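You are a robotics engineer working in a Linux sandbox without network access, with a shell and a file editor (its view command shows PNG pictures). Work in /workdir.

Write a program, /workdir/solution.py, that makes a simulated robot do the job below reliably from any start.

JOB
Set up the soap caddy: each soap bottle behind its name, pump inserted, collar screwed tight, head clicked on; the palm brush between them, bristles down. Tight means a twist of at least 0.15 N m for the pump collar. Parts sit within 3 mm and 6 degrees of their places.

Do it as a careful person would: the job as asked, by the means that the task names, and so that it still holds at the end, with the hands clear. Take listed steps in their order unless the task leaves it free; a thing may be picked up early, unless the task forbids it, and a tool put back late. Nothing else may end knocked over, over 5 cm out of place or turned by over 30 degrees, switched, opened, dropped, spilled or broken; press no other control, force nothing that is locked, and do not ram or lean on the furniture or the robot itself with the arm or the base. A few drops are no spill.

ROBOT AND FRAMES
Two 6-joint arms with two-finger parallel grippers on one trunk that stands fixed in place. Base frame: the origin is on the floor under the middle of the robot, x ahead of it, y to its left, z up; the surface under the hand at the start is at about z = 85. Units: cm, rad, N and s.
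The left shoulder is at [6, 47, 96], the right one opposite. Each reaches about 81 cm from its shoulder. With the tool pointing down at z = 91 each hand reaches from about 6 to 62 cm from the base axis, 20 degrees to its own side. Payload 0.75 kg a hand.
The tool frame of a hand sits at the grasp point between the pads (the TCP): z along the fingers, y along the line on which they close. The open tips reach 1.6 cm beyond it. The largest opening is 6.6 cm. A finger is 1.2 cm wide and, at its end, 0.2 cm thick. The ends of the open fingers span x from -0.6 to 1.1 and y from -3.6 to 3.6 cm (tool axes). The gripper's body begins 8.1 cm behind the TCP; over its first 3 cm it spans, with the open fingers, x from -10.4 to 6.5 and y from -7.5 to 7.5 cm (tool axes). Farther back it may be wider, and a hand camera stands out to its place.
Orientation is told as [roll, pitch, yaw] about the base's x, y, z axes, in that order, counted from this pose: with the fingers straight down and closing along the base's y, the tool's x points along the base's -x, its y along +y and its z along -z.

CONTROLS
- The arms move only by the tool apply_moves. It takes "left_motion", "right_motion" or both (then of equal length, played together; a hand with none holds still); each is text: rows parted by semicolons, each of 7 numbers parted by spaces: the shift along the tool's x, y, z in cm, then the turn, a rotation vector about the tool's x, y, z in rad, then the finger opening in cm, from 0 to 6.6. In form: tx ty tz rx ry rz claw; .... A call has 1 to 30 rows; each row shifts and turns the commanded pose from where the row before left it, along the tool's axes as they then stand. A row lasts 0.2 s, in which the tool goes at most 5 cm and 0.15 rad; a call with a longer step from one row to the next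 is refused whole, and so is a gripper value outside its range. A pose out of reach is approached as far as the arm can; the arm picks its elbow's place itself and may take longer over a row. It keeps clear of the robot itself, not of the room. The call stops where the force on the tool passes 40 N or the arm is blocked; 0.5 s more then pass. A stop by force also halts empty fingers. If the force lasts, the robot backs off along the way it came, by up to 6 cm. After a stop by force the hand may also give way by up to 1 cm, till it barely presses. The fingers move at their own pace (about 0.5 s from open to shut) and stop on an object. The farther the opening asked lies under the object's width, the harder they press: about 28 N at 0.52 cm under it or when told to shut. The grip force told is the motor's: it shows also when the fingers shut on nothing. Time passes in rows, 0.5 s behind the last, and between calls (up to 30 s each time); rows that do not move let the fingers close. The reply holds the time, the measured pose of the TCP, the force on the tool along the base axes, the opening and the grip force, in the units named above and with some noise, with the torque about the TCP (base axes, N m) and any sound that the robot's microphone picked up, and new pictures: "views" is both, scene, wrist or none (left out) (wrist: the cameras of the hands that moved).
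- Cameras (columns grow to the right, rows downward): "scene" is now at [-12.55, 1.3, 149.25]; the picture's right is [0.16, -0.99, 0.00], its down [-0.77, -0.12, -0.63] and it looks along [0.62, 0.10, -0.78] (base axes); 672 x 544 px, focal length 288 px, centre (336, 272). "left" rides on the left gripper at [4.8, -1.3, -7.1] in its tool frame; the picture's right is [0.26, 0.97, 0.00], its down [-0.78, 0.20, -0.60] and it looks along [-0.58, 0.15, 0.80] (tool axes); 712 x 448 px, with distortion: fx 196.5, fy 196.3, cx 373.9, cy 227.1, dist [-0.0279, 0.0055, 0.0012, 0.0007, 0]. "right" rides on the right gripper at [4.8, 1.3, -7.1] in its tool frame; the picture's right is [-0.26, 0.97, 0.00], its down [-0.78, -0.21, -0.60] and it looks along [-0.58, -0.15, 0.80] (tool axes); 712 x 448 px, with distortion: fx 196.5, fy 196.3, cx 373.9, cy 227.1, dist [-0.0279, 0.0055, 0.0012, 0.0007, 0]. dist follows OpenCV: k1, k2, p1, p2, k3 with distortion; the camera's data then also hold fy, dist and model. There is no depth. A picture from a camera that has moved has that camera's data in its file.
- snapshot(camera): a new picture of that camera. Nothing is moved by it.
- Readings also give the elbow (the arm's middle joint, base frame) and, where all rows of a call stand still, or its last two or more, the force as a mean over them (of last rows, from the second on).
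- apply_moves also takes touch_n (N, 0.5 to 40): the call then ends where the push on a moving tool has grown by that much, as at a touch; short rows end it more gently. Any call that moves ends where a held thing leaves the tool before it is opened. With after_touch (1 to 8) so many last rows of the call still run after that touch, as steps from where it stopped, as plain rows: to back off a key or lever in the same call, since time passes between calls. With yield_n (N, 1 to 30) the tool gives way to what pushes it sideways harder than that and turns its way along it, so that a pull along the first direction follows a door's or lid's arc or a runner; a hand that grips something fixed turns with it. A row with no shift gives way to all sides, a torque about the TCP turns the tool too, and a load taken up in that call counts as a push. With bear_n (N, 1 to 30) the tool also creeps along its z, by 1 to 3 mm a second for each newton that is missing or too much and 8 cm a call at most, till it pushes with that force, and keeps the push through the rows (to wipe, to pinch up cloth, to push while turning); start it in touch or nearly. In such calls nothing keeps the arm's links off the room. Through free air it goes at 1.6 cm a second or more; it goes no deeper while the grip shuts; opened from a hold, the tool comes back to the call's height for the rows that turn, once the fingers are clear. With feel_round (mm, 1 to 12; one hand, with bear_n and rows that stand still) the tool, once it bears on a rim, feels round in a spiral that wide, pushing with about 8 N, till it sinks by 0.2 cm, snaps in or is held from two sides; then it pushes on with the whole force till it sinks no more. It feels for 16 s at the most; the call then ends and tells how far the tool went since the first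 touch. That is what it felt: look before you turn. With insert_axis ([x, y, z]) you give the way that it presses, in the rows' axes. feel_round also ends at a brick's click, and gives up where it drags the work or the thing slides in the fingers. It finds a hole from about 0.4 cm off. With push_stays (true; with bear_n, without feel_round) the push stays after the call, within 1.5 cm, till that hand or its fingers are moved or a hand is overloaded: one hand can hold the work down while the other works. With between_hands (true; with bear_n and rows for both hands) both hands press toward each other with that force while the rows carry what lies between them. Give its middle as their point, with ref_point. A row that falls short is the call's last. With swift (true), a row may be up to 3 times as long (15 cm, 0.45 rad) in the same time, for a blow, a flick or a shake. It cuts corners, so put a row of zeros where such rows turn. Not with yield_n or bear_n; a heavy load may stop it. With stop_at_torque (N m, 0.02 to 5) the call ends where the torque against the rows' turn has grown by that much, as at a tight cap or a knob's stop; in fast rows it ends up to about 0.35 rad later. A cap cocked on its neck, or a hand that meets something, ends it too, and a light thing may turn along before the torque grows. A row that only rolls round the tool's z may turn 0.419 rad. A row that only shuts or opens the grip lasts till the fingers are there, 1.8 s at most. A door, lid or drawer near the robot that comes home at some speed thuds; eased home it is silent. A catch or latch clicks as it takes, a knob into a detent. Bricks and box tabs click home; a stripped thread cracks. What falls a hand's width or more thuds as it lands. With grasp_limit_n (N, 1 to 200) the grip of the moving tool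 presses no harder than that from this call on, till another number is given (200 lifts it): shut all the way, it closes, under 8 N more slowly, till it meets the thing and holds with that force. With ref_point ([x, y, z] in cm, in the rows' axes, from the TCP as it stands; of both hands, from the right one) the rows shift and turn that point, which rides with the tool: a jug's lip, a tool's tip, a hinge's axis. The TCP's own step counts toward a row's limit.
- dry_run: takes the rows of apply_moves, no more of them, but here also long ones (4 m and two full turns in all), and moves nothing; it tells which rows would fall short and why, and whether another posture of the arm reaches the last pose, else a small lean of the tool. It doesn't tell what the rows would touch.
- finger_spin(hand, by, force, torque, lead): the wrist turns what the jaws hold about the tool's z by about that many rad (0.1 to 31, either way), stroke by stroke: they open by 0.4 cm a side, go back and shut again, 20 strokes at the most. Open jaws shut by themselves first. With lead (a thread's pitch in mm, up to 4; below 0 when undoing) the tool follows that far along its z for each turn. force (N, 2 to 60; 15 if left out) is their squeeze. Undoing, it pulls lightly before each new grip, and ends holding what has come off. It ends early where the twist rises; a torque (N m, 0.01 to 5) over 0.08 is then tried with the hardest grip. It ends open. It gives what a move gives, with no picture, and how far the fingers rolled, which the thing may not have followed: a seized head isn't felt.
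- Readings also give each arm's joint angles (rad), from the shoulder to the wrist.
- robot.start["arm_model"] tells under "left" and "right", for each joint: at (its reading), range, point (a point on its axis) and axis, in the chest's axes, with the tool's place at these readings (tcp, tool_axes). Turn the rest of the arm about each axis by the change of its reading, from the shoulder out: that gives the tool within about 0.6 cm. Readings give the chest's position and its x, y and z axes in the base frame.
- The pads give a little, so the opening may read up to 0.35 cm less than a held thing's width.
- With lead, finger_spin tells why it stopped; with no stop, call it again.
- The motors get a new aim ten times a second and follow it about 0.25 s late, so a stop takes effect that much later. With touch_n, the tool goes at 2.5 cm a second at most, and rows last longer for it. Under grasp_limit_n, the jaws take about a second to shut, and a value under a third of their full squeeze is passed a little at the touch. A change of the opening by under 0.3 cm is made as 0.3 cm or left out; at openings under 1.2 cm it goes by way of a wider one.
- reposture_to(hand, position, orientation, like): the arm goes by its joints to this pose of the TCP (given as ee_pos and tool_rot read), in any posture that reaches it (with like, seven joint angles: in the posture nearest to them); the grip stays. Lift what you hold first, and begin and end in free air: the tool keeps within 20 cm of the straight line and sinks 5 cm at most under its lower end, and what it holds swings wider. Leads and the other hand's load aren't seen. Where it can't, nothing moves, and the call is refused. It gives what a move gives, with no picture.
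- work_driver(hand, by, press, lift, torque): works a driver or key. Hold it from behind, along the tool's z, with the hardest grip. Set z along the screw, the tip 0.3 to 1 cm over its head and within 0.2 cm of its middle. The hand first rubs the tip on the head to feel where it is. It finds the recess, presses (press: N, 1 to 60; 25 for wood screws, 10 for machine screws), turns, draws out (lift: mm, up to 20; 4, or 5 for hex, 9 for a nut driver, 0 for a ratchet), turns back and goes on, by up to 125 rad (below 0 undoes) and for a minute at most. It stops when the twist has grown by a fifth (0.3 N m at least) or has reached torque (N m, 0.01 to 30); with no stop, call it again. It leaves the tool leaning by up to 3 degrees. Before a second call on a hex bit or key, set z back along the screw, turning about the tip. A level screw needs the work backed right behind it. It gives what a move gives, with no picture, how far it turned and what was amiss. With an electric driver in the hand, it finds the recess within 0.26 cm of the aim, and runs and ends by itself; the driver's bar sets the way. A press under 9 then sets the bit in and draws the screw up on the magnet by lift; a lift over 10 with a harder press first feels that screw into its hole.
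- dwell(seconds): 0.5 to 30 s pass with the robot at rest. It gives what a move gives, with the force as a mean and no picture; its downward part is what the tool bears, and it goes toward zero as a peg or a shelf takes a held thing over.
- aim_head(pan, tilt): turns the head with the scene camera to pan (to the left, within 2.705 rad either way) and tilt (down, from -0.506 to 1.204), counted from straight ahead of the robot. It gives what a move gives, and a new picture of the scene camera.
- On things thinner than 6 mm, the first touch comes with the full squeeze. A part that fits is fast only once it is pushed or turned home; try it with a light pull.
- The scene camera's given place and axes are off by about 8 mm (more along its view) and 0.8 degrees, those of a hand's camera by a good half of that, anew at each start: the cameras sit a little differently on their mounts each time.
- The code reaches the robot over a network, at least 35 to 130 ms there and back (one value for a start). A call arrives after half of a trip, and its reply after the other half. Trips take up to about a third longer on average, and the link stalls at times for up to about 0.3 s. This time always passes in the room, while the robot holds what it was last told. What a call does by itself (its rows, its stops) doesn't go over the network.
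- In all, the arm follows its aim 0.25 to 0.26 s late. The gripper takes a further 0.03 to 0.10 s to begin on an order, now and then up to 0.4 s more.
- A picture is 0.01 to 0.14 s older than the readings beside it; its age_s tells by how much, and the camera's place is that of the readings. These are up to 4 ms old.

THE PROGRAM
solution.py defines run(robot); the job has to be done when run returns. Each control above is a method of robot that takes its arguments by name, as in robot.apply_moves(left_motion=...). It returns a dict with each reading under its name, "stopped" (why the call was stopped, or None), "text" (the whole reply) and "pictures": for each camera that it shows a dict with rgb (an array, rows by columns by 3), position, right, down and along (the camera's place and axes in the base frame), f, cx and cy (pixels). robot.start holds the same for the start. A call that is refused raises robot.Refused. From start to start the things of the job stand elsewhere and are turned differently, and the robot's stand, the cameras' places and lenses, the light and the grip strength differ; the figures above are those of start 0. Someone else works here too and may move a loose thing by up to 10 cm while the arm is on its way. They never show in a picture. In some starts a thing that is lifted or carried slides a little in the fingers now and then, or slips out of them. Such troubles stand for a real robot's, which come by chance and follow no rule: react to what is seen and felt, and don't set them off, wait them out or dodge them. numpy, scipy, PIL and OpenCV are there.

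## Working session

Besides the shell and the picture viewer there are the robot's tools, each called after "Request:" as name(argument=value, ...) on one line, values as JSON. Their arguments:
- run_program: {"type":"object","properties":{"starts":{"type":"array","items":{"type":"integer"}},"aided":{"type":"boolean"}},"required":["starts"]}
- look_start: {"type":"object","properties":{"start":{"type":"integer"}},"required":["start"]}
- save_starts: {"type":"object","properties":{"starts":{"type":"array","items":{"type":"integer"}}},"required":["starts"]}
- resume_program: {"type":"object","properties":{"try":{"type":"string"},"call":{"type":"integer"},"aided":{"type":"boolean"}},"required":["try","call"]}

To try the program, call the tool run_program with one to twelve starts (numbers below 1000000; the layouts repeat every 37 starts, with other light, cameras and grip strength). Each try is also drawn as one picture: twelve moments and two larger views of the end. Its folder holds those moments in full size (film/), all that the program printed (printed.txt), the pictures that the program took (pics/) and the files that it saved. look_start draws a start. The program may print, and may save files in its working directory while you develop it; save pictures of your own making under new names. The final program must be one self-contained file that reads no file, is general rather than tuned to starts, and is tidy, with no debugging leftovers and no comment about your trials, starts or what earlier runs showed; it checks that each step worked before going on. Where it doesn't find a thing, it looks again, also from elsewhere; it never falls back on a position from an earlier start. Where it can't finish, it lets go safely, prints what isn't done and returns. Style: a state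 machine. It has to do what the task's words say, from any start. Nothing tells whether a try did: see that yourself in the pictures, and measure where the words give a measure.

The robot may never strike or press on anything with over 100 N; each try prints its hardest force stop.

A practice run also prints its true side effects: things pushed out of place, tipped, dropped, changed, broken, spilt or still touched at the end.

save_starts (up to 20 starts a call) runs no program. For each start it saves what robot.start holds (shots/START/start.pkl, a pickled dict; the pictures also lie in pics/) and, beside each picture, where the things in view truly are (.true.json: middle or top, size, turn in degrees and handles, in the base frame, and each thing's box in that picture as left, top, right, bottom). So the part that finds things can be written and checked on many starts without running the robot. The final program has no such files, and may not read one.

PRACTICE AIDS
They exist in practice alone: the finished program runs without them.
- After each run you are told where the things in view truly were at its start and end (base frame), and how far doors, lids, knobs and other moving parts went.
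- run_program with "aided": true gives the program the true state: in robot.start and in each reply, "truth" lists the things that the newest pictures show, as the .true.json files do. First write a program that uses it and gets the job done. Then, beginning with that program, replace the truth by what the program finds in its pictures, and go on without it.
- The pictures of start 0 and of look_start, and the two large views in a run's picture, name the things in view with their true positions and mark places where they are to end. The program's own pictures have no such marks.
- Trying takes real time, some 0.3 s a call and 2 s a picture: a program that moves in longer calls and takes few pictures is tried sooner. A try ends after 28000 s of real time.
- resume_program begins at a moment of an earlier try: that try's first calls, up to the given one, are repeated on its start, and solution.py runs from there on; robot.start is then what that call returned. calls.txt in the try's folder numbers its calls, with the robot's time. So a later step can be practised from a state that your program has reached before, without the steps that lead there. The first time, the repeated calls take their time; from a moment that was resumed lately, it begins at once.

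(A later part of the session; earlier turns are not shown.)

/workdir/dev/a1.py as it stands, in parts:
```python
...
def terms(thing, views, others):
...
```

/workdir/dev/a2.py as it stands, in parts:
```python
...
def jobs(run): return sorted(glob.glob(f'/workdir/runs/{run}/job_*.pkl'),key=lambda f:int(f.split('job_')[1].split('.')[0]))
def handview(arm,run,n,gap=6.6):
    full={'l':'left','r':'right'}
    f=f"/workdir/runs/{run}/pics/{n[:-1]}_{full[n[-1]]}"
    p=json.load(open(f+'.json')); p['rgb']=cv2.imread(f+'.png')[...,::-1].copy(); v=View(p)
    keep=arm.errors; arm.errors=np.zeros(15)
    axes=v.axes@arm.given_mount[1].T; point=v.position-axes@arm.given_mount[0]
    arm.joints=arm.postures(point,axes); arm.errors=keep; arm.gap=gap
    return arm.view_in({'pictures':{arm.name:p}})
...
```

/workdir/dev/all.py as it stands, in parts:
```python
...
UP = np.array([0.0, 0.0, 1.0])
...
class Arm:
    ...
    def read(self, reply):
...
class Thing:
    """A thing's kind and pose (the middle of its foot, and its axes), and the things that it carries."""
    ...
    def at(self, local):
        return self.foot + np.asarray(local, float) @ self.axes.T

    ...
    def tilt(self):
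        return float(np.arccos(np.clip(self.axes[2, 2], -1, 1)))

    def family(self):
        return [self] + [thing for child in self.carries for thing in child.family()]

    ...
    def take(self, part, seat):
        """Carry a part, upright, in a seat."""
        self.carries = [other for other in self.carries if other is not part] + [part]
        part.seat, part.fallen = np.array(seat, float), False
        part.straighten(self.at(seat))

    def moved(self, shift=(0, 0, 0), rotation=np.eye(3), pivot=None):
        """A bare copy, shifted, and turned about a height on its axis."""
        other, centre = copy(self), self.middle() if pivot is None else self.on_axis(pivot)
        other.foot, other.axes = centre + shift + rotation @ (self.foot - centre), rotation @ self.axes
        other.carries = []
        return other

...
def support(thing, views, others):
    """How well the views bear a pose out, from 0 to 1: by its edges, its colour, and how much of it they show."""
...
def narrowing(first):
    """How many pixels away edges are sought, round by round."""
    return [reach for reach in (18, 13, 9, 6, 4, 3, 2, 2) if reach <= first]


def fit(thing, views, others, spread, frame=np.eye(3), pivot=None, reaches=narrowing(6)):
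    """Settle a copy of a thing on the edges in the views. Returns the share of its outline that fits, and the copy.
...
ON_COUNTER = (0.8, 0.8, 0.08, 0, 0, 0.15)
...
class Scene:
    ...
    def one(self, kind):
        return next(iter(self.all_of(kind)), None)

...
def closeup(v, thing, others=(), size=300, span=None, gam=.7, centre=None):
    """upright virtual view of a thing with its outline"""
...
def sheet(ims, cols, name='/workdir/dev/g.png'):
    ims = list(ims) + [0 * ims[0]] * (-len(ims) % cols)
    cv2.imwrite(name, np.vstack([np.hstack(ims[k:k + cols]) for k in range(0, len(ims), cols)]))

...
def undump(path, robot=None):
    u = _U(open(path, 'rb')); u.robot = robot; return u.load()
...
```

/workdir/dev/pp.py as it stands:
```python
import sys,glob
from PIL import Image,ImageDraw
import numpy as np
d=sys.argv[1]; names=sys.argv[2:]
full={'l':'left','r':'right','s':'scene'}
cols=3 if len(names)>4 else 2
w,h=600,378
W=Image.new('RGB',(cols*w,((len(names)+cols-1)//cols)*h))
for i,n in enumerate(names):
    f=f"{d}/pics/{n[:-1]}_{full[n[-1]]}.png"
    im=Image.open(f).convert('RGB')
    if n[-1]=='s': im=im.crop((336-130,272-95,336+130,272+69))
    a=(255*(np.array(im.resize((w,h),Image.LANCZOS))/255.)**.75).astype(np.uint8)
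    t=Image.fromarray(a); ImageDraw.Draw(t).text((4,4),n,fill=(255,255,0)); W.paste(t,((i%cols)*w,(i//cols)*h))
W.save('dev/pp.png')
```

```bash
cd /workdir && cat dev/b2.py dev/a8.py dev/a1.py dev/a2.py dev/build.sh dev/harness.py dev/res.sh
```

```text
exec(open('/workdir/dev/a2.py').read().split("\nif __name__")[0])
from scipy.optimize import least_squares
data=pickle.load(open('/workdir/dev/tips.pkl','rb'))
def mkview(o):
    rgb=np.zeros((448,712,3),np.uint8); rgb[130:330,250:500]=o['ims'].max(0)
    v=View(dict(o['lens'],rgb=rgb,position=[0,0,0],right=[1,0,0],down=[0,1,0],along=[0,0,1])); v.free[:]=0; v.free[136:324,256:494]=1
    v.shade=-cv2.GaussianBlur(np.minimum(rgb.max(-1),150).astype(np.float32),(0,0),.7); return v
def model(E):
    parts=[]
    for side in (-1,1):
        c=(E+[0,OPEN/2,0])*[1,side,1]
        for a,b,out in zip(c,c[1:],([1,side,0],[0,-side*.5,1],[-1,-side,0])):
            parts.append(np.broadcast_arrays(np.linspace(a,b,12)[2:-2],unit(b-a),unit(np.array(out,float))))
    return join(parts)
def lock(v,E,mount):
    v.position,v.axes=mount; outline=model(E); bias=0
    prior=np.r_[.5,.5,.7,[.008]*3,.5]**-2.; change=np.zeros(7)
    for reach in (24,18,13,9,6,4,3,2,2):
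        pixels,normals=v.outline(*outline); edges,strength=find_edges(v.shade,pixels,normals,reach,False)
        good=(strength>15)&(sample(v.free,edges)>.99)
        m,g=misfit_of(v,outline[0],edges,normals); m=m+change[6]
        J=np.c_[-g,-cross(outline[0]-v.position,g),np.ones(len(m))]; W=J.T*robust_weights(m,reach/3)*good
        step=-np.linalg.solve(W@J+np.diag(prior),W@m+prior*change); change+=step
        v.position,v.axes=v.position+step[:3],turn(step[3:6])@v.axes
    return edges,normals,good&(np.abs(m)<1.5),m,change
V=[mkview(o) for o in data]
E=np.array([[1.35,1.0,-0.3],[0.9,0.2,1.6],[-0.35,0,1.6],[-0.95,0.1,-0.3]])
px=lambda x,y: np.array([x/1.6+250,y/1.6+130])
picks={-1:[px(0,70),px(110,62),px(110,92),px(0,315)],1:[px(400,162),px(328,118),px(315,143),px(358,320)]}
def res0(x):
    Ex=x.reshape(4,3); v=V[0]; v.position,v.axes=data[0]['mount']; r=[]
    for side,(A,B,C,D) in picks.items():
        p=v.project((Ex+[0,OPEN/2,0])*[1,side,1]); cr=lambda u,w:u[0]*w[1]-u[1]*w[0]
        r+=[*(p[1]-B),*(p[2]-C),cr(unit(A-B),p[0]-B),cr(unit(D-C),p[3]-C)]
    return np.r_[r,(Ex[[0,3],2]+0.3)*100,(x-E.ravel())*.3]
E=least_squares(res0,E.ravel()).x.reshape(4,3); print(E.round(2).tolist())
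for it in range(3):
    M=[lock(v,E,o['given']) for v,o in zip(V,data)]
    def res(x):
        Ex=x.reshape(4,3); P=model(Ex)[0]; r=[]
        for v,o,(e,n,g,m,ch) in zip(V,data,M):
            keep=v.position,v.axes; v.position,v.axes=o['mount']; r.append((((v.project(P)-e)*n).sum(1)+ch[6])[g]); v.position,v.axes=keep
        return np.r_[np.concatenate(r)/5,(Ex[[0,3],2]+0.3)*100,(x-E.ravel())*3]
    E=least_squares(res,E.ravel(),loss='soft_l1').x.reshape(4,3)
    print(E.round(2).tolist(),'inl',np.mean([m[2].mean() for m in M]).round(2),np.min([m[2].mean() for m in M]).round(2),'rms',np.mean([m[3][m[2]].std() for m in M]).round(2))
M=[lock(v,E,o['given']) for v,o in zip(V,data)]
d=np.array([v.position-o['mount'][0] for v,o in zip(V,data)])
tcp=np.array([o['mount'][1]@v.axes.T@v.position-o['mount'][0] for v,o in zip(V,data)])
print('pos diff mean',d.mean(0),'std',d.std(0)); print('tcp diff mean',tcp.mean(0),'std',tcp.std(0),'max',np.abs(tcp).max(0),'bias',np.mean([m[4][6] for m in M]),np.std([m[4][6] for m in M]))
print('vs given std',np.std([v.position-o['given'][0] for v,o in zip(V,data)],0))
print(np.sort(np.linalg.norm(tcp,axis=1))[-10:],np.sort([m[2].mean() for m in M])[:8])

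ims=[]
for v in V[:8]:
    im=cv2.resize(v.rgb[130:330,250:500,::-1],None,fx=1.2,fy=1.2)
    for p in v.project(model(E)[0]): cv2.circle(im,tuple(np.int32((p+.5-[250,130])*1.2)),1,(0,0,255),-1)
    ims.append(im)
sheet(ims,4)
exec(open('/workdir/dev/a2.py').read().split("\nif __name__")[0])
from multiprocessing import Pool
names='007l 009l 012l 014l 017l 020l 024l 027l 029l 033r 036r 038r 041r 043r 047r 050r 052r 055r'.split()
run='051_start1054'; ref='053_start1054'
good,_=undump([f for f in jobs(ref) if 'READ_NAMES' in f][0])
b=good.arms[1]
handview(b,run,'342r',.8); p,ax=b.pose(); print('right grips insert at',p+ax@(0.3,0,0.7),'true about [53.6,-17.0,96.8]')
sc=Scene(); sc.take_stock(load(run,'004s')); c0=sc.one('caddy')
job0,_=undump([f for f in jobs(ref) if 'CALIBRATE' in f][0]); arms=dict(zip('lr',job0.arms))
views=[handview(arms[n[-1]],run,n) for n in names]; J=[v.joints for v in views]
def trial(seed):
    rng=np.random.default_rng(seed)
    for v,j in zip(views,J): v.joints=j+rng.normal(0,0.0005,6)+np.r_[rng.normal(0,.001,3),0,0,0]*(seed%2)
    caddy=c0.moved(); ok=Calibration(job0.arms,caddy,views).solve()
    a,b=job0.arms[0],good.arms[0]; p=np.array([52,30,93.]); q=b.postures(p,leaning(b.heading_to(p),.5)); d=a.pose(q)[0]-b.pose(q)[0]
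    return norm(d),f"{seed} {[n for n,v in zip(names,views) if v not in ok]} {d} {a.errors}"
with Pool(2) as P: r=sorted(P.map(trial,range(60)))
print(np.round([x[0] for x in r],2)); print(*[x[1] for x in r[-4:]],sep='\n')
import json,sys
exec(open('/workdir/dev/all.py').read())
def load(run,n):
    full={'l':'left','r':'right','s':'scene'}
    f=f"/workdir/runs/{run}/pics/{n[:-1]}_{full[n[-1]]}"
    p=json.load(open(f+'.json')); p['rgb']=cv2.imread(f+'.png')[...,::-1].copy(); return View(p)
def terms(thing, views, others):
    edges, colours, shown = [], [], []
    for view in views:
        outline = in_picture(view, thing.outline(view, others, 0.15))
        pixels, normals = view.outline(*outline)
        misses = np.linalg.norm(find_edges(view.colour, pixels, normals, 3, True)[0] - pixels, axis=1)
        edges.append((sample(view.grain(0.3), pixels) * doubled(*normals.T)).sum(1) * robust_weights(misses, 1.5))
        px=view.project(outline[0] - 0.3 * outline[2])
        colours.append(sample(view.likeness(thing.shape.colour), px))
        c=np.log(sample(view.colour,px)+4)
        print('  r/g',np.percentile(c[:,0]-c[:,1],[10,50,90]),'b/g',np.percentile(c[:,2]-c[:,1],[10,50,90]),'max',np.percentile(np.exp(c.max(1)),[10,50,90]),'gain',view.gain)
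    return [round(float(np.concatenate(v).mean()),2) for v in (edges,colours)]
if __name__=='__main__':
    run='051_start1050'; ims=[]
    for n in ['582r','588r','591r','594r','627l','629l']:
        v=load(run,n); best=(0,None)
        b=Thing('hand bottle',[57.45,-6.9,85.8])
        for dx,dy,dz in product((-2,0,2),(-2,0,2),(-1,0,1)):
            best=max(best,fit(b.moved([dx,dy,dz]),[v],(),(2,2,2,.1,.1,0),reaches=narrowing(18)),key=first_item)
        s,p=best
        print(n,round(s,2),p.foot,np.degrees(p.tilt()).round(1),'support',round(support(p,[v],()),2),terms(p,[v],()))
        ims.append(closeup(v,p))
    sheet(ims,6)
import glob
exec(open('/workdir/dev/a1.py').read().split("if __name__")[0])
class Refused(Exception): pass
def jobs(run): return sorted(glob.glob(f'/workdir/runs/{run}/job_*.pkl'),key=lambda f:int(f.split('job_')[1].split('.')[0]))
def handview(arm,run,n,gap=6.6):
    full={'l':'left','r':'right'}
    f=f"/workdir/runs/{run}/pics/{n[:-1]}_{full[n[-1]]}"
    p=json.load(open(f+'.json')); p['rgb']=cv2.imread(f+'.png')[...,::-1].copy(); v=View(p)
    keep=arm.errors; arm.errors=np.zeros(15)
    axes=v.axes@arm.given_mount[1].T; point=v.position-axes@arm.given_mount[0]
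    arm.joints=arm.postures(point,axes); arm.errors=keep; arm.gap=gap
    return arm.view_in({'pictures':{arm.name:p}})
def replay(run,ref,names):
    job,_=undump([f for f in jobs(ref) if 'CALIBRATE' in f][0])
    caddy=job.scene.one('caddy'); arms=dict(zip('lr',job.arms))
    views=[handview(arms[n[-1]],run,n) for n in names]
    c=Calibration(job.arms,caddy,views); ok=c.solve()
    return job,views,ok
if __name__=='__main__':
    names='007l 009l 012l 014l 017l 020l 024l 027l 029l 033r 036r 038r 041r 043r 047r 050r 052r 055r'.split()
    job,views,ok=replay('051_start1054','053_start1054',names)
    ref,_=undump([f for f in jobs('053_start1054') if 'READ_NAMES' in f][0])
    print(len(ok),job.scene.one('caddy').foot,ref.scene.one('caddy').foot,len(ref.name_views))
    for a,b in zip(job.arms,ref.arms):
        print(a.errors);print(b.errors)
        for p in ([43.5,17.7,87],[53,-11,96],[53,20,96]):
            q=b.postures(np.array(p,float),leaning(b.heading_to(np.array(p)),.5)); print('  ',p,a.pose(q)[0]-b.pose(q)[0], 'raw',b.chain(q)[0])
#!/bin/bash
# build.sh [python lines appended]   |  build.sh final
cd /workdir; cat src/*.py dev/devlib.py dev/harness.py > dev/all.py
if [ "$1" = final ]; then cat src/*.py > solution.py; else (cat dev/all.py; for a in "$@"; do echo "$a"; done) > solution.py; fi
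python3 -m py_compile solution.py


# ---- development harness
import io, os, traceback, zlib
class _P(pickle.Pickler):
    def persistent_id(s, o):
        if isinstance(o, Rec): return ('robot',)
        if isinstance(o, Shape): return ('shape', next(k for k, v in SHAPES.items() if v is o))
        if isinstance(o, type) and globals().get(o.__name__) is o and o.__module__ == View.__module__: return ('class', o.__name__)
class _U(pickle.Unpickler):
    def persistent_load(s, k):
        return s.robot if k[0] == 'robot' else SHAPES[k[1]] if k[0] == 'shape' else globals()[k[1]]
def _vget(s):
    d = {k: v for k, v in s.__dict__.items() if k not in ('colour', 'channels', 'rgb', 'free')}
    d['_png'] = cv2.imencode('.jpg', s.rgb, [1, 97])[1]; d['_free'] = cv2.imencode('.png', np.uint8(s.free))[1]; return d
def _vset(s, d):
    s.rgb = cv2.imdecode(d.pop('_png'), 1); s.free = np.float32(cv2.imdecode(d.pop('_free'), 0)); s.__dict__.update(d)
    s.colour = cv2.GaussianBlur(s.rgb * d.get('gain', np.float32(1)), (0, 0), 0.7); s.channels = {}
View.__getstate__, View.__setstate__ = _vget, _vset
Arm.whites = None
def _aset(s, d): s.__dict__.update({'whites': [], **d})
Arm.__setstate__ = _aset
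Arm.__getstate__ = lambda s: {k: v for k, v in s.__dict__.items() if k != 'reply'}
def dump(o, path):
    with open(path, 'wb') as f: _P(f).dump(o)
def undump(path, robot=None):
    u = _U(open(path, 'rb')); u.robot = robot; return u.load()
def true_foot(t):
    k = KINDS[t['name']]; c = np.array(t['centre'], float)
    if k == 'head': a = np.radians(t['yaw'] - 90); c = c - 1.2 * np.array([np.cos(a), np.sin(a), 0])
    return np.r_[c[:2], t['foot_top_z'][0]]
def versus(rep, th):
    ts = [t for t in rep.get('truth') or [] if KINDS.get(t['name']) == th.kind]
    if not ts: return ''
    t = min(ts, key=lambda t: norm(true_foot(t) - th.foot)); e = np.r_[(th.middle() - true_foot(t))[:2], th.foot[2] - true_foot(t)[2]] * 10
    if norm(e) > 130: return f'{th.kind}:?'
    yaw = ''
    if th.kind in ('caddy', 'stand', 'head'):
        p = 360 if th.kind == 'head' else 180
        yaw = ' y%.0f' % ((np.degrees(np.arctan2(th.axes[1, 0], th.axes[0, 0])) - t['yaw'] + (90 if th.kind == 'head' else 0) + p / 2) % p - p / 2)
    return f"{th.kind}:{e[0]:.1f},{e[1]:.1f},{e[2]:.1f}{yaw}" + (f" t{t.get('tilt')}" if (t.get('tilt') or 0) > 1.5 else '')
def spy(owner, name, after):
    old = getattr(owner, name) if isinstance(owner, type) else owner[name]
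    def new(*a, **k):
        r = old(*a, **k); after(r, *a, **k); return r
    setattr(owner, name, new) if isinstance(owner, type) else owner.__setitem__(name, new)
R = None
def say(*a): log(f'  [{R.n if R else 0}]', *a)
def install(robot):
    global R
    R = robot
    spy(Scene, 'locate', lambda r, s, th, views: say('locate', r, len(views), *[versus(R.seen, t) for t in s.lineage(th)]))
    spy(Scene, 'refine', lambda r, s, th, v: say('refine', versus(R.seen, th)))
    spy(Scene, 'take_stock', lambda r, s, v: say('stock', *[versus(R.seen, t) for t in s.things()]))
    spy(Job, 'check_hold', lambda r, j, a, v: say('hold', a.gap, bool(j.likeness), versus(R.seen, j.scene.held), 'tilt %.1f' % np.degrees(j.scene.held.tilt())))
    spy(Job, 'lower', lambda r, j, a, p, ax: say('lower', round(r, 2), 'xy', (a.pose()[0] - p)[:2], 'F', a.force))
    spy(Job, 'press', lambda r, j, a, p, ax: say('press', r, 'F', a.force, 'off', a.pose()[0] - p, round(angle_between(ax, a.pose()[1]), 3)))
    spy(Arm, 'follow', lambda r, a, path, rest=0, touching=False, push=0: push and say('follow', a.name, a.pose()[0].round(2), 'yaw %.0f' % np.degrees(np.arctan2(*a.pose()[1][1::-1, 1])), a.gap, 'F', a.force, 'T', a.torque, a.partner.torque, a.heard))
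    spy(Job, 'inspect', lambda r, j, a, p: say('inspect', np.round(r, 2), versus(R.seen, p)))
    spy(Arm, 'grip', lambda r, a, o: say('grip', a.name, o, a.gap))
    spy(globals(), 'name_evidence', lambda r, *a: say('names', round(r, 3)))
    if VERBOSE: spy(globals(), 'fit', lambda r, th, views, *a, **k: say('   fit', round(r[0], 2), len(views), versus(R.seen, r[1])))
VERBOSE = True
def run(robot):
    robot = Rec(robot); install(robot)
    resume = open('/workdir/dev/resume.txt').read().split() if RESUMING else None
    if resume:
        job, first = undump(resume[0], robot); robot.n = int(os.path.basename(resume[0]).split('_')[1].split('.')[0])
        for a in job.arms: a.read(robot.start)
        first = State[resume[1] if len(resume) > 1 else first]
    else:
        job, first = Job(robot), None
    t0 = time.process_time()
    for st in State:
        name = st.name.lower()
        if hasattr(Job, name):
            def wrapped(self, old=getattr(Job, name), st=st):
                log(f'[{robot.n}] {st.name} {self.step or ""} t={robot.last.get("clock")} cpu={time.process_time() - t0:.0f}')
                if st.name not in ('PLAN',): dump((self, st.name), f'job_{robot.n}.{st.name}.pkl')
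                if STOP(self, st): return State.DONE
                try: return old(self)
                except (Setback, robot.Refused) as e:
                    log('  SETBACK', e, [f'{f.name}:{f.lineno}' for f in traceback.extract_tb(e.__traceback__)][1:]); raise
            setattr(Job, name, wrapped)
    try: job.run(first) if first else job.run()
    except Exception: log(traceback.format_exc()); print(traceback.format_exc()[-700:])
    log(f'end [{robot.n}] t={robot.last.get("clock")} cpu={time.process_time() - t0:.0f}')
RESUMING = False
STOP = lambda job, st: False
#!/bin/bash
# res.sh run call STATE [python lines]
cd /workdir; d=$(ls -d runs/$1); f=$(ls $d/job_$2.$3.pkl) || exit 1; echo /workdir/$f > dev/resume.txt; shift 3
bash dev/build.sh "RESUMING = True" "$@"; echo $d
```

```bash
cd /workdir && cat dev/devlib.py | head -80; ls runs | tail -20; ls runs | wc -l; python3 dev/pp.py runs/051_start1050 582r 588r 591r 594r 627l 629l; df -h /workdir | tail -1
```

```text
import pickle, time
np.set_printoptions(precision=3, suppress=True, linewidth=170)
def log(*a): print(*a, file=open('log.txt', 'a'))
class Rec:
    def __init__(s, robot):
        s._r = robot; s.start = robot.start; s.Refused = robot.Refused; s.n = 0; s.last = s.seen = robot.start; s.f = open('rec.pkl', 'wb'); s.dump('start', {}, robot.start)
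    def dump(s, name, kw, rep):
        r = dict(rep); r['pictures'] = {c: {k: v for k, v in p.items() if k != 'rgb'} for c, p in (rep.get('pictures') or {}).items()}
        pickle.dump((s.n, name, kw, r), s.f); s.f.flush()
    def __getattr__(s, name):
        def call(**kw):
            rep = getattr(s._r, name)(**kw); s.n += 1; s.dump(name, kw, rep); s.last = rep
            if rep.get('pictures'): s.seen = rep
            return rep
        return call
def things(rep, name):
    return sorted([t for t in rep['truth'] if name in t['name']], key=lambda t: -t['centre'][1])
def save_state(arms, extra=None, name='state.pkl'):
    pickle.dump(([{k: v for k, v in a.__dict__.items() if k not in ('robot', 'reply')} for a in arms], extra), open(name, 'wb'))
def load_state(robot, path):
    st, extra = pickle.load(open(path, 'rb')); arms = []
    for d in st:
        a = Arm.__new__(Arm); a.__dict__.update(d); a.robot = robot; arms.append(a)
        if robot: a.read(robot.start)
    return arms, extra
def load_rec(run):
    import glob, os
    out = []; f = open(run + '/rec.pkl', 'rb')
    try:
        while True: out.append(pickle.load(f))
    except EOFError: pass
    files = {c: sorted(glob.glob(f'{run}/pics/*_{c}.png'), key=lambda p: int(os.path.basename(p).split('_')[0])) for c in ('left', 'right', 'scene')}
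    used = dict.fromkeys(files, 0)
    for n, name, kw, rep in out:
        for c, p in rep['pictures'].items():
            p['file'] = files[c][used[c]] if used[c] < len(files[c]) else None; used[c] += 1
    return out
def rec_reply(entry):
    n, name, kw, rep = entry; rep = dict(rep)
    rep['pictures'] = {c: dict(p, rgb=cv2.imread(p['file'])[..., ::-1].copy()) for c, p in rep['pictures'].items()}
    return rep
def tr(t): return {k: v for k, v in t.items() if k not in ('box', 'name')}
def state(a, tag=''):
    p, ax = a.pose()
    log(f'[{a.robot.n}] {tag:10s}', a.name[0], p.round(2), 'gap', a.gap, 'gf', a.reply[a.name + '_finger_force'], 'F', a.force, 'T', a.reply[a.name + '_ft_torque'], (a.reply['stopped'] or '')[:70], a.reply.get('sound', '') or '')
def truth(robot, *names):
    rep = robot.snapshot(camera='scene')
    for n in names:
        for t in things(rep, n): log('   ', t['name'], t['centre'], 'yaw', t.get('yaw'), 'tilt', t.get('tilt'), t['foot_top_z'], {k: v for k, v in t.items() if k not in ('name', 'centre', 'yaw', 'tilt', 'foot_top_z', 'size', 'box')} or '')
    return rep
def hole(caddy, k): return np.r_[caddy[:2] + 7.5 * k * np.array([np.cos(caddy[2]), np.sin(caddy[2])]), 85.4]
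def brief(robot, near, *names):
    rep = robot.snapshot(camera='scene'); out = ''
    for n in names:
        ts = things(rep, n)
        if not ts: out += f' | {n} unseen'; continue
        t = min(ts, key=lambda t: norm(np.array(t['centre'][:2]) - near[:2])); out += f" | {n} {t['centre']} y{t.get('yaw'):.0f} t{t.get('tilt')} {t['foot_top_z']}"
    log('     ', out); return rep
KINDS = {'soap caddy': 'caddy', 'pump stand': 'stand', 'dish soap bottle': 'dish bottle', 'hand soap bottle': 'hand bottle', 'pump insert': 'insert', 'pump collar': 'collar', 'pump head': 'head', 'palm brush': 'brush', 'scrubbing brush': 'scrubber'}
def true_things(ts):
    out = []
    for t in ts:
        if t['name'] in KINDS:
            k = KINDS[t['name']]; yaw = np.radians(t['yaw'] - (90 if k == 'head' else 0)); ax = about_z(yaw)
            out.append(Thing(k, np.r_[t['centre'][:2], t['foot_top_z'][0]] - (1.2 * ax[:, 0] if k == 'head' else 0), ax))
    return out
def closeup(v, thing, others=(), size=300, span=None, gam=.7, centre=None):
    """upright virtual view of a thing with its outline"""
    c = thing.on_axis(thing.shape.height / 2) if centre is None else centre; span = span or max(thing.shape.height / 2, thing.shape.radius) * 1.25
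    z = unit(c - v.position); x = unit(cross(z, UP)); y = cross(z, x); U, V = np.meshgrid(np.linspace(-span, span, size), np.linspace(-span, span, size))
    px = v.project(c + U[..., None] * x + V[..., None] * y).astype(np.float32)
    im = (255 * (cv2.remap(v.rgb, px[..., 0], px[..., 1], cv2.INTER_CUBIC) / 255.) ** gam).astype(np.uint8)[..., ::-1].copy()
    p = thing.outline(v, others)[0]; p = p[v.sees(p)]; d = p - v.position; d = d * (norm(c - v.position) / (d @ z))[:, None]
    for a, b in zip(d @ x, d @ y): cv2.circle(im, (int(((a + span) / 2 / span * (size - 1)) * 16), int(((b + span) / 2 / span * (size - 1)) * 16)), 12, (0, 0, 255), -1, cv2.LINE_AA, 4)
    return im
def sheet(ims, cols, name='/workdir/dev/g.png'):
    ims = list(ims) + [0 * ims[0]] * (-len(ims) % cols)
    cv2.imwrite(name, np.vstack([np.hstack(ims[k:k + cols]) for k in range(0, len(ims), cols)]))
050_start1043
050_start1044
050_start1045
050_start1046
050_start1047
051_start1048
051_start1049
051_start1050
051_start1051
051_start1052
051_start1053
051_start1054
051_start1055
051_start1056
051_start1057
051_start1058
051_start1059
052_start1054
053_start1050
053_start1054
190
/dev/vda        252G   27G   55G  33% /
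```

View /workdir/dev/pp.png

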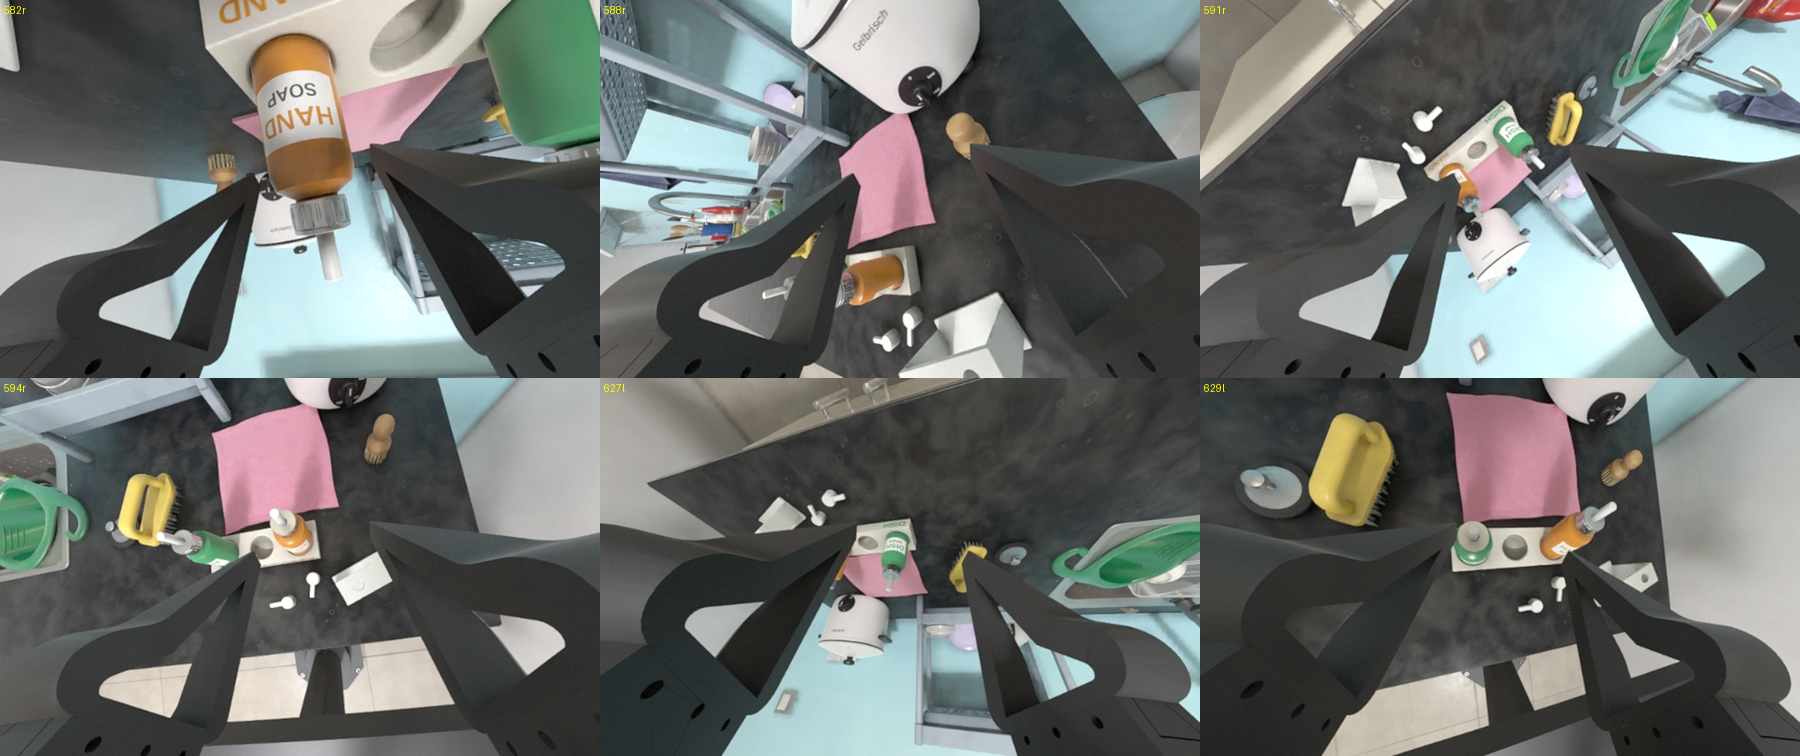

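```bash
cd /workdir && bash dev/build.sh >/dev/null && python3 dev/a1.py; cat runs/051_start1050/printed.txt; ls runs/053_start1050 | head -50; cat runs/053_start1050/printed.txt; grep -h "inspect.*bottle" runs/*/log.txt | wc -l
```

```text
  r/g [0.019 0.44  0.514] b/g [-0.932 -0.556 -0.032] max [ 91.388 145.534 178.088] gain 0.8943089
582r 0.43 [61.197 -7.904 83.816] 2.0 support 0.29 [0.29, 0.43]
  r/g [0.009 0.423 0.502] b/g [-0.798 -0.468 -0.003] max [ 70.055 128.347 182.18 ] gain 0.94827586
588r 0.63 [57.386 -5.64  85.665] 11.2 support 0.28 [0.39, 0.29]
  r/g [-0.061  0.373  0.486] b/g [-0.773 -0.467 -0.011] max [ 41.867 136.661 171.407] gain 0.8627451
591r 0.57 [61.419 -9.769 82.949] 18.4 support 0.17 [0.28, 0.24]
  r/g [0.03  0.43  0.506] b/g [-0.886 -0.639 -0.081] max [151.371 218.836 247.371] gain 1.0280374
594r 0.69 [59.162 -6.989 86.051] 14.1 support 0.42 [0.42, 0.49]
  r/g [-0.05   0.263  0.434] b/g [-0.507 -0.093  0.096] max [ 43.567 143.506 201.155] gain 1.0476191
627l 0.31 [61.136 -3.113 86.566] 4.4 support 0.04 [0.22, 0.07]
  r/g [-0.015  0.428  0.511] b/g [-0.775 -0.539 -0.019] max [138.913 163.132 241.924] gain 1.1702127
629l 0.72 [57.805 -8.25  86.89 ] 7.5 support 0.37 [0.44, 0.34]
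Setback in LET_GO: the hand bottle does not sit in its place
Setback in SEEK: no hand bottle is in sight
Setback in SEEK: no hand bottle is in sight
Setback in SEEK: no hand bottle is in sight
Setback in CARRY: the right hand has not arrived
Setback in CARRY: stopped in row 3 (right hand): the force on the tool passed its limit at 44 N (the readings are from after the stop); the commanded pose is now the measured one
Setback in CARRY: the brush has slid far in the fingers
Setback in SEAT: the brush has slid far in the fingers
Setback in CARRY: stopped in row 2 (left hand): the force on the tool passed its limit at 40 N (the readings are from after the stop); the commanded pose is now the measured one
Setback in CARRY: the brush has slid far in the fingers
Not done: seat the hand bottle
Not done: seat the insert of the hand bottle
Not done: seat the collar of the hand bottle
Not done: tighten the collar of the hand bottle
Not done: seat the head of the hand bottle
Not done: click the head of the hand bottle
Not done: seat the brush
calls.txt
film
film.png
job_0.FIND_CADDY.pkl
job_121.LET_GO.pkl
job_126.SURVEY.pkl
job_130.CHOOSE.pkl
job_130.PICK.pkl
job_142.CARRY.pkl
job_146.SEAT.pkl
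job_158.LET_GO.pkl
job_163.SURVEY.pkl
job_165.BRACE.pkl
job_165.CHOOSE.pkl
job_176.SCREW.pkl
job_287.SURVEY.pkl
job_291.CHOOSE.pkl
job_291.PICK.pkl
job_3.CALIBRATE.pkl
job_305.CARRY.pkl
job_311.SEAT.pkl
job_324.LET_GO.pkl
job_329.SURVEY.pkl
job_331.CHOOSE.pkl
job_331.PICK.pkl
job_344.CARRY.pkl
job_348.SEAT.pkl
job_382.LET_GO.pkl
job_387.SURVEY.pkl
job_389.CHOOSE.pkl
job_389.PICK.pkl
job_402.CARRY.pkl
job_402.SEAT.pkl
job_409.LET_GO.pkl
job_414.SURVEY.pkl
job_416.CHOOSE.pkl
job_416.PICK.pkl
job_427.CARRY.pkl
job_43.READ_NAMES.pkl
job_43.SURVEY.pkl
job_431.SEAT.pkl
job_44.CHOOSE.pkl
job_44.PICK.pkl
job_452.LET_GO.pkl
job_457.SURVEY.pkl
job_459.BRACE.pkl
job_459.CHOOSE.pkl
job_468.SCREW.pkl
job_519.SURVEY.pkl
job_521.CHOOSE.pkl
211
```

View /workdir/dev/g.png

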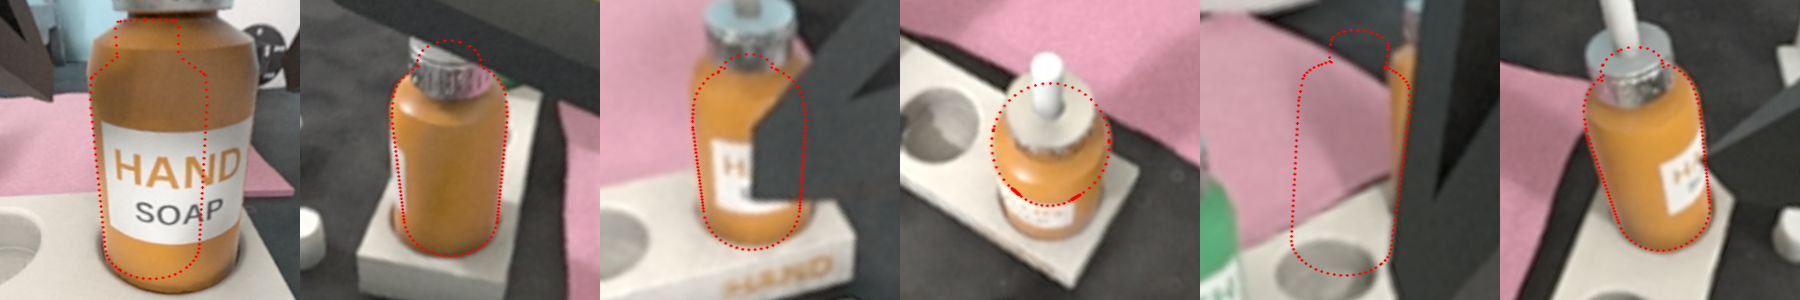

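```bash
cd /workdir && ls runs/051_start1050/pics | grep png | tr '\n' ' ' | cut -c1-2500; echo; grep -n "" runs/051_start1050/calls.txt | sed -n 545,600p | cut -c1-170; grep -h "inspect.*bottle" runs/0[3-5]*/log.txt | awk '{print $3,$4,$5,$6,$7}' | sort | head -20
```

```text
000_left.png 000_right.png 000_scene.png 004_scene.png 007_left.png 009_left.png 012_left.png 014_left.png 017_left.png 020_left.png 022_left.png 025_left.png 028_left.png 032_right.png 035_right.png 037_right.png 040_right.png 042_right.png 045_right.png 047_right.png 051_right.png 054_right.png 057_scene.png 058_scene.png 060_left.png 063_left.png 066_left.png 070_left.png 073_left.png 076_left.png 078_left.png 093_left.png 097_scene.png 099_left.png 1000_right.png 1002_right.png 1004_right.png 1007_right.png 1010_left.png 1012_left.png 1015_left.png 1017_left.png 1019_scene.png 1021_left.png 1023_left.png 1025_left.png 1028_left.png 102_left.png 1031_left.png 1034_left.png 1036_left.png 1038_left.png 1051_left.png 1054_scene.png 1056_right.png 1058_right.png 1061_right.png 1064_right.png 1067_right.png 1070_scene.png 1072_scene.png 1074_right.png 1075_scene.png 1077_right.png 107_left.png 1091_scene.png 1093_right.png 1095_right.png 1097_right.png 1099_right.png 1101_right.png 1104_right.png 1107_right.png 1109_right.png 1112_left.png 1114_left.png 1117_left.png 1120_left.png 1123_left.png 1125_left.png 1127_left.png 1137_left.png 1138_scene.png 1140_left.png 114_left.png 1155_scene.png 1157_left.png 1159_left.png 1161_left.png 1163_left.png 1165_left.png 1167_left.png 1169_left.png 1171_left.png 1173_left.png 1175_left.png 1178_left.png 1181_left.png 1184_left.png 1194_scene.png 1196_left.png 1198_left.png 1200_left.png 1202_left.png 1204_left.png 1206_left.png 1208_left.png 120_left.png 1210_left.png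 1212_left.png 1214_left.png 1217_left.png 1220_left.png 1224_scene.png 1226_left.png 1227_scene.png 1229_left.png 123_left.png 1246_scene.png 127_left.png 151_left.png 157_scene.png 159_left.png 161_left.png 164_left.png 169_left.png 172_left.png 174_left.png 176_left.png 194_left.png 197_scene.png 201_right.png 209_left.png 331_scene.png 333_left.png 337_left.png 340_left.png 346_left.png 352_left.png 354_left.png 356_left.png 365_left.png 378_left.png 381_scene.png 383_right.png 385_right.png 388_right.png 392_right.png 395_right.png 397_right.png 399_right.png 426_right.png 430_scene.png 432_right.png 434_right.png 437_right.png 440_right.png 443_right.png 453_right.png 456_scene.png 458_left.png 460_left.png 463_left.png 466_left.png 469_left.png 471_left.png 473_left.png 486_left.png 489_scene.png 491_left.png 498_right.png 552_scene.png 554_right.png 556_right.png 559_right.png 564_right.png 567_right.png 569_right.png 571_right.png 582_right.png 58

545:545 950.0 s apply_moves
546:546 950.8 s apply_moves
547:547 969.4 s apply_moves
548:548 970.2 s apply_moves
549:549 972.3 s apply_moves
550:550 973.1 s apply_moves
551:551 977.7 s apply_moves
552:552 978.5 s apply_moves
553:553 983.2 s apply_moves
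554:554 984.0 s apply_moves
555:555 995.2 s apply_moves
556:556 996.0 s apply_moves
557:557 1001.0 s apply_moves
558:558 1001.8 s apply_moves
559:559 1008.6 s apply_moves
560:560 1009.8 s apply_moves
561:561 1010.6 s apply_moves
562:562 1012.8 s apply_moves
563:563 1013.6 s apply_moves
564:564 1030.7 s apply_moves
565:565 1034.2 s apply_moves
566:566 1035.0 s apply_moves
567:567 1037.0 s apply_moves
568:568 1037.8 s apply_moves
569:569 1042.5 s apply_moves
570:570 1043.3 s apply_moves
571:571 1047.9 s apply_moves
572:572 1048.7 s apply_moves
573:573 1061.3 s apply_moves
574:574 1064.2 s apply_moves
575:575 1065.0 s apply_moves
576:576 1071.2 s apply_moves
577:577 1072.0 s apply_moves
578:578 1078.6 s apply_moves
579:579 1085.2 s apply_moves
580:580 1086.0 s apply_moves
581:581 1086.8 s apply_moves
582:582 1092.3 s apply_moves
583:583 1093.2 s apply_moves
584:584 1109.0 s apply_moves
585:585 1114.8 s apply_moves
586:586 1115.6 s apply_moves
587:587 1122.3 s apply_moves
588:588 1123.1 s apply_moves
589:589 1129.8 s apply_moves
590:590 1131.8 s apply_moves
591:591 1132.5 s apply_moves
592:592 1134.6 s apply_moves
593:593 1135.4 s apply_moves
594:594 1149.7 s apply_moves
595:595 1154.5 s apply_moves
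596:596 1155.3 s apply_moves
597:597 1158.1 s apply_moves
598:598 1158.9 s apply_moves
599:599 1162.6 s apply_moves
600:600 1163.4 s apply_moves
[ 0.22 -0.07] hand bottle:3.2,1.3,5.3
[ 0.3 -0.07] hand bottle:0.1,-0.8,0.2
[ 0.44 -0.02] hand bottle:1.7,-0.4,0.0
[ 0.5 -0.03] dish bottle:-0.9,-0.3,0.8
[ 0.5 -0.03] hand bottle:5.1,2.2,0.2
[ 0.51 -0. ] dish
[ 0.51 -0.06] dish bottle:0.3,-1.1,0.2
[ 0.52 -0.03] dish bottle:-5.8,4.4,-0.3
[ 0.52 -0.07] hand bottle:-2.8,-0.5,0.6
[ 0.53 -0. ] dish
[ 0.53 -0.02] dish bottle:-1.0,2.9,0.5
[ 0.53 -0.04] dish bottle:2.8,2.4,0.3
[ 0.55 -0.07] hand bottle:1.0,2.7,-0.2
[ 0.56 -0.08] hand bottle:-5.1,4.6,0.3
[ 0.57 -0.03] dish bottle:0.7,-2.0,0.1
[ 0.57 -0.05] hand bottle:-4.2,4.9,-0.1
[ 0.57 -0.06] dish bottle:4.6,-0.6,-0.0
[ 0.58 -0.03] dish bottle:-7.0,-4.1,0.1
[ 0.58 -0.03] hand bottle:0.5,2.8,0.4
[ 0.6 -0.01] hand bottle:4.8,1.6,-0.5
```

```bash
cd /workdir && ls runs/051_start1050/pics | grep png | sort -n | tr '\n' ' ' | sed 's/_left.png/l/g; s/_right.png/r/g; s/_scene.png/s/g' | cut -c1-900; echo; grep -n "LET_GO\|inspect\|SETBACK\|BRACE" runs/053_start1050/log.txt | cut -c1-150; cat > dev/c1.py <<'E'
exec(open('/workdir/dev/a2.py').read().split("\nif __name__")[0])
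run='051_start1050'; ref='053_start1050'
job,_=undump([f for f in jobs(ref) if 'CHOOSE' in f][0]); arms=dict(zip('lr',job.arms))
ims=[]; caddy=job.scene.one('caddy'); print(caddy.foot,job.holes)
for n in ['571r','582r','588r','591r','594r','629l']:
    v=handview(arms[n[-1]],run,n)
    s,c=max([fit(caddy.moved([dx,dy,0]),[v],(),ON_COUNTER,reaches=narrowing(18)) for dx in (-2,0,2) for dy in (-2,0,2)],key=first_item)
    seat=caddy.at([job.holes['hand bottle'],0,.8]); b=Thing('hand bottle',seat)
    b.take(Thing('insert',seat),3.1*UP); b.carries[0].take(Thing('collar',seat),7.3*UP); others=[caddy]+b.family()[1:]
    f,p=fit(b,[v],others,(1,1,.3,.03,.03,0),reaches=narrowing(18))
    print(n,'caddy',round(s,2),c.foot-caddy.foot,'bottle',round(f,2),p.foot-seat,np.degrees(p.tilt()).round(1),'support',round(support(p,[v],others),2),'bare',round(support(p,[v],[caddy]),2),terms(p,[v],others))
    ims+=[closeup(v,p,others)]
sheet(ims,6)
E
python3 dev/c1.py
```

```text
000l 000r 000s 004s 007l 009l 012l 014l 017l 020l 022l 025l 028l 032r 035r 037r 040r 042r 045r 047r 051r 054r 057s 058s 060l 063l 066l 070l 073l 076l 078l 093l 097s 099l 102l 107l 114l 120l 123l 127l 151l 157s 159l 161l 164l 169l 172l 174l 176l 194l 197s 201r 209l 331s 333l 337l 340l 346l 352l 354l 356l 365l 378l 381s 383r 385r 388r 392r 395r 397r 399r 426r 430s 432r 434r 437r 440r 443r 453r 456s 458l 460l 463l 466l 469l 471l 473l 486l 489s 491l 498r 552s 554r 556r 559r 564r 567r 569r 571r 582r 586s 588r 591r 594r 596r 599r 601r 603r 605r 607r 609r 612r 614r 618r 620r 622r 624r 627l 629l 634l 636l 639r 641r 644r 646r 650l 652l 654l 657l 660r 663r 665r 667r 671l 673l 675l 677l 680r 682r 684r 687r 690l 694l 697l 699l 701l 703l 705l 707l 710r 712r 716r 718r 721l 723l 726l 728l 730s 732l 735l 738l 740l 743r 745r 748r 750r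 754r 757r 759r 762r 764r 766r 769r 771r 774r 777r 779r 781r 784l 786l 

67:[70] LET_GO seat the dish bottle t=150.7 cpu=18
72:  [75] inspect [0.59 0.06] dish bottle:4.1,-2.0,-0.7
134:[121] LET_GO seat the insert of the dish bottle t=231.6 cpu=23
139:  [126] inspect [ 0.73 -0.09] insert:5.0,-1.9,0.8
181:[158] LET_GO seat the collar of the dish bottle t=284.5 cpu=26
186:  [163] inspect [ 0.73 -0.01] collar:4.9,-2.3,-0.5
190:[165] BRACE tighten the collar of the dish bottle t=None cpu=28
293:[324] LET_GO seat the hand bottle t=553.0 cpu=30
298:  [329] inspect [0.36 0.03] hand bottle:3.4,-2.5,-0.3
383:[382] LET_GO seat the insert of the hand bottle t=636.9 cpu=35
388:  [387] inspect [0.7 0. ] insert:4.6,-2.2,-0.1
424:[409] LET_GO seat the collar of the hand bottle t=678.8 cpu=39
429:  [414] inspect [0.69 0.1 ] hand bottle:5.0,-4.0,0.0
472:[452] LET_GO seat the collar of the hand bottle t=737.5 cpu=43
477:  [457] inspect [0.64 0.13] collar:2.5,-0.5,-0.2
481:[459] BRACE tighten the collar of the hand bottle t=None cpu=46
560:[548] LET_GO seat the hand bottle t=932.2 cpu=49
565:  [553] inspect [0.52 0.07] hand bottle:3.8,-2.8,-0.1
[58.164  0.405 85.   ] {'dish bottle': np.float64(7.5), 'hand bottle': np.float64(-7.5), 'brush': 0.0}
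  r/g [0.014 0.341 0.508] b/g [-0.889 -0.434 -0.032] max [122.796 160.853 209.012] gain 0.8730159
571r caddy 0.58 [-0.045 -0.31  -0.008] bottle 0.51 [ 0.273 -0.292 -0.057] 0.5 support 0.3 bare 0.17 [0.4, 0.3]
  r/g [0.024 0.264 0.452] b/g [-0.64  -0.28  -0.051] max [ 77.956 117.72  191.364] gain 0.8943089
582r caddy 0.66 [-0.095 -0.274 -0.01 ] bottle 0.65 [ 0.075 -0.279 -0.007] 0.1 support 0.17 bare 0.11 [0.58, 0.11]
  r/g [0.081 0.46  0.509] b/g [-0.922 -0.483 -0.077] max [121.056 163.361 196.984] gain 0.90909094
588r caddy 0.82 [-0.089 -0.345  0.013] bottle 0.61 [ 0.002  0.129 -0.054] 0.1 support 0.34 bare 0.29 [0.6, 0.23]
  r/g [0.362 0.463 0.494] b/g [-0.769 -0.573 -0.44 ] max [153.225 170.355 174.447] gain 0.8695652
591r caddy 0.76 [-0.041 -0.199 -0.011] bottle 0.92 [ 0.027 -0.29   0.013] 0.1 support 0.46 bare 0.18 [0.76, 0.37]
  r/g [0.135 0.442 0.485] b/g [-0.897 -0.638 -0.103] max [121.232 185.2   220.808] gain 0.90909094
594r caddy 0.64 [-0.043 -0.339  0.002] bottle 0.82 [ 0.37  -0.219 -0.016] 0.3 support 0.54 bare 0.31 [0.54, 0.5]
  r/g [0.202 0.463 0.527] b/g [-0.838 -0.595 -0.227] max [127.383 142.253 197.02 ] gain 1.0576923
629l caddy 0.82 [-0.003 -0.324  0.016] bottle 0.56 [0.045 0.187 0.028] 2.0 support 0.19 bare 0.2 [0.19, 0.45]
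```

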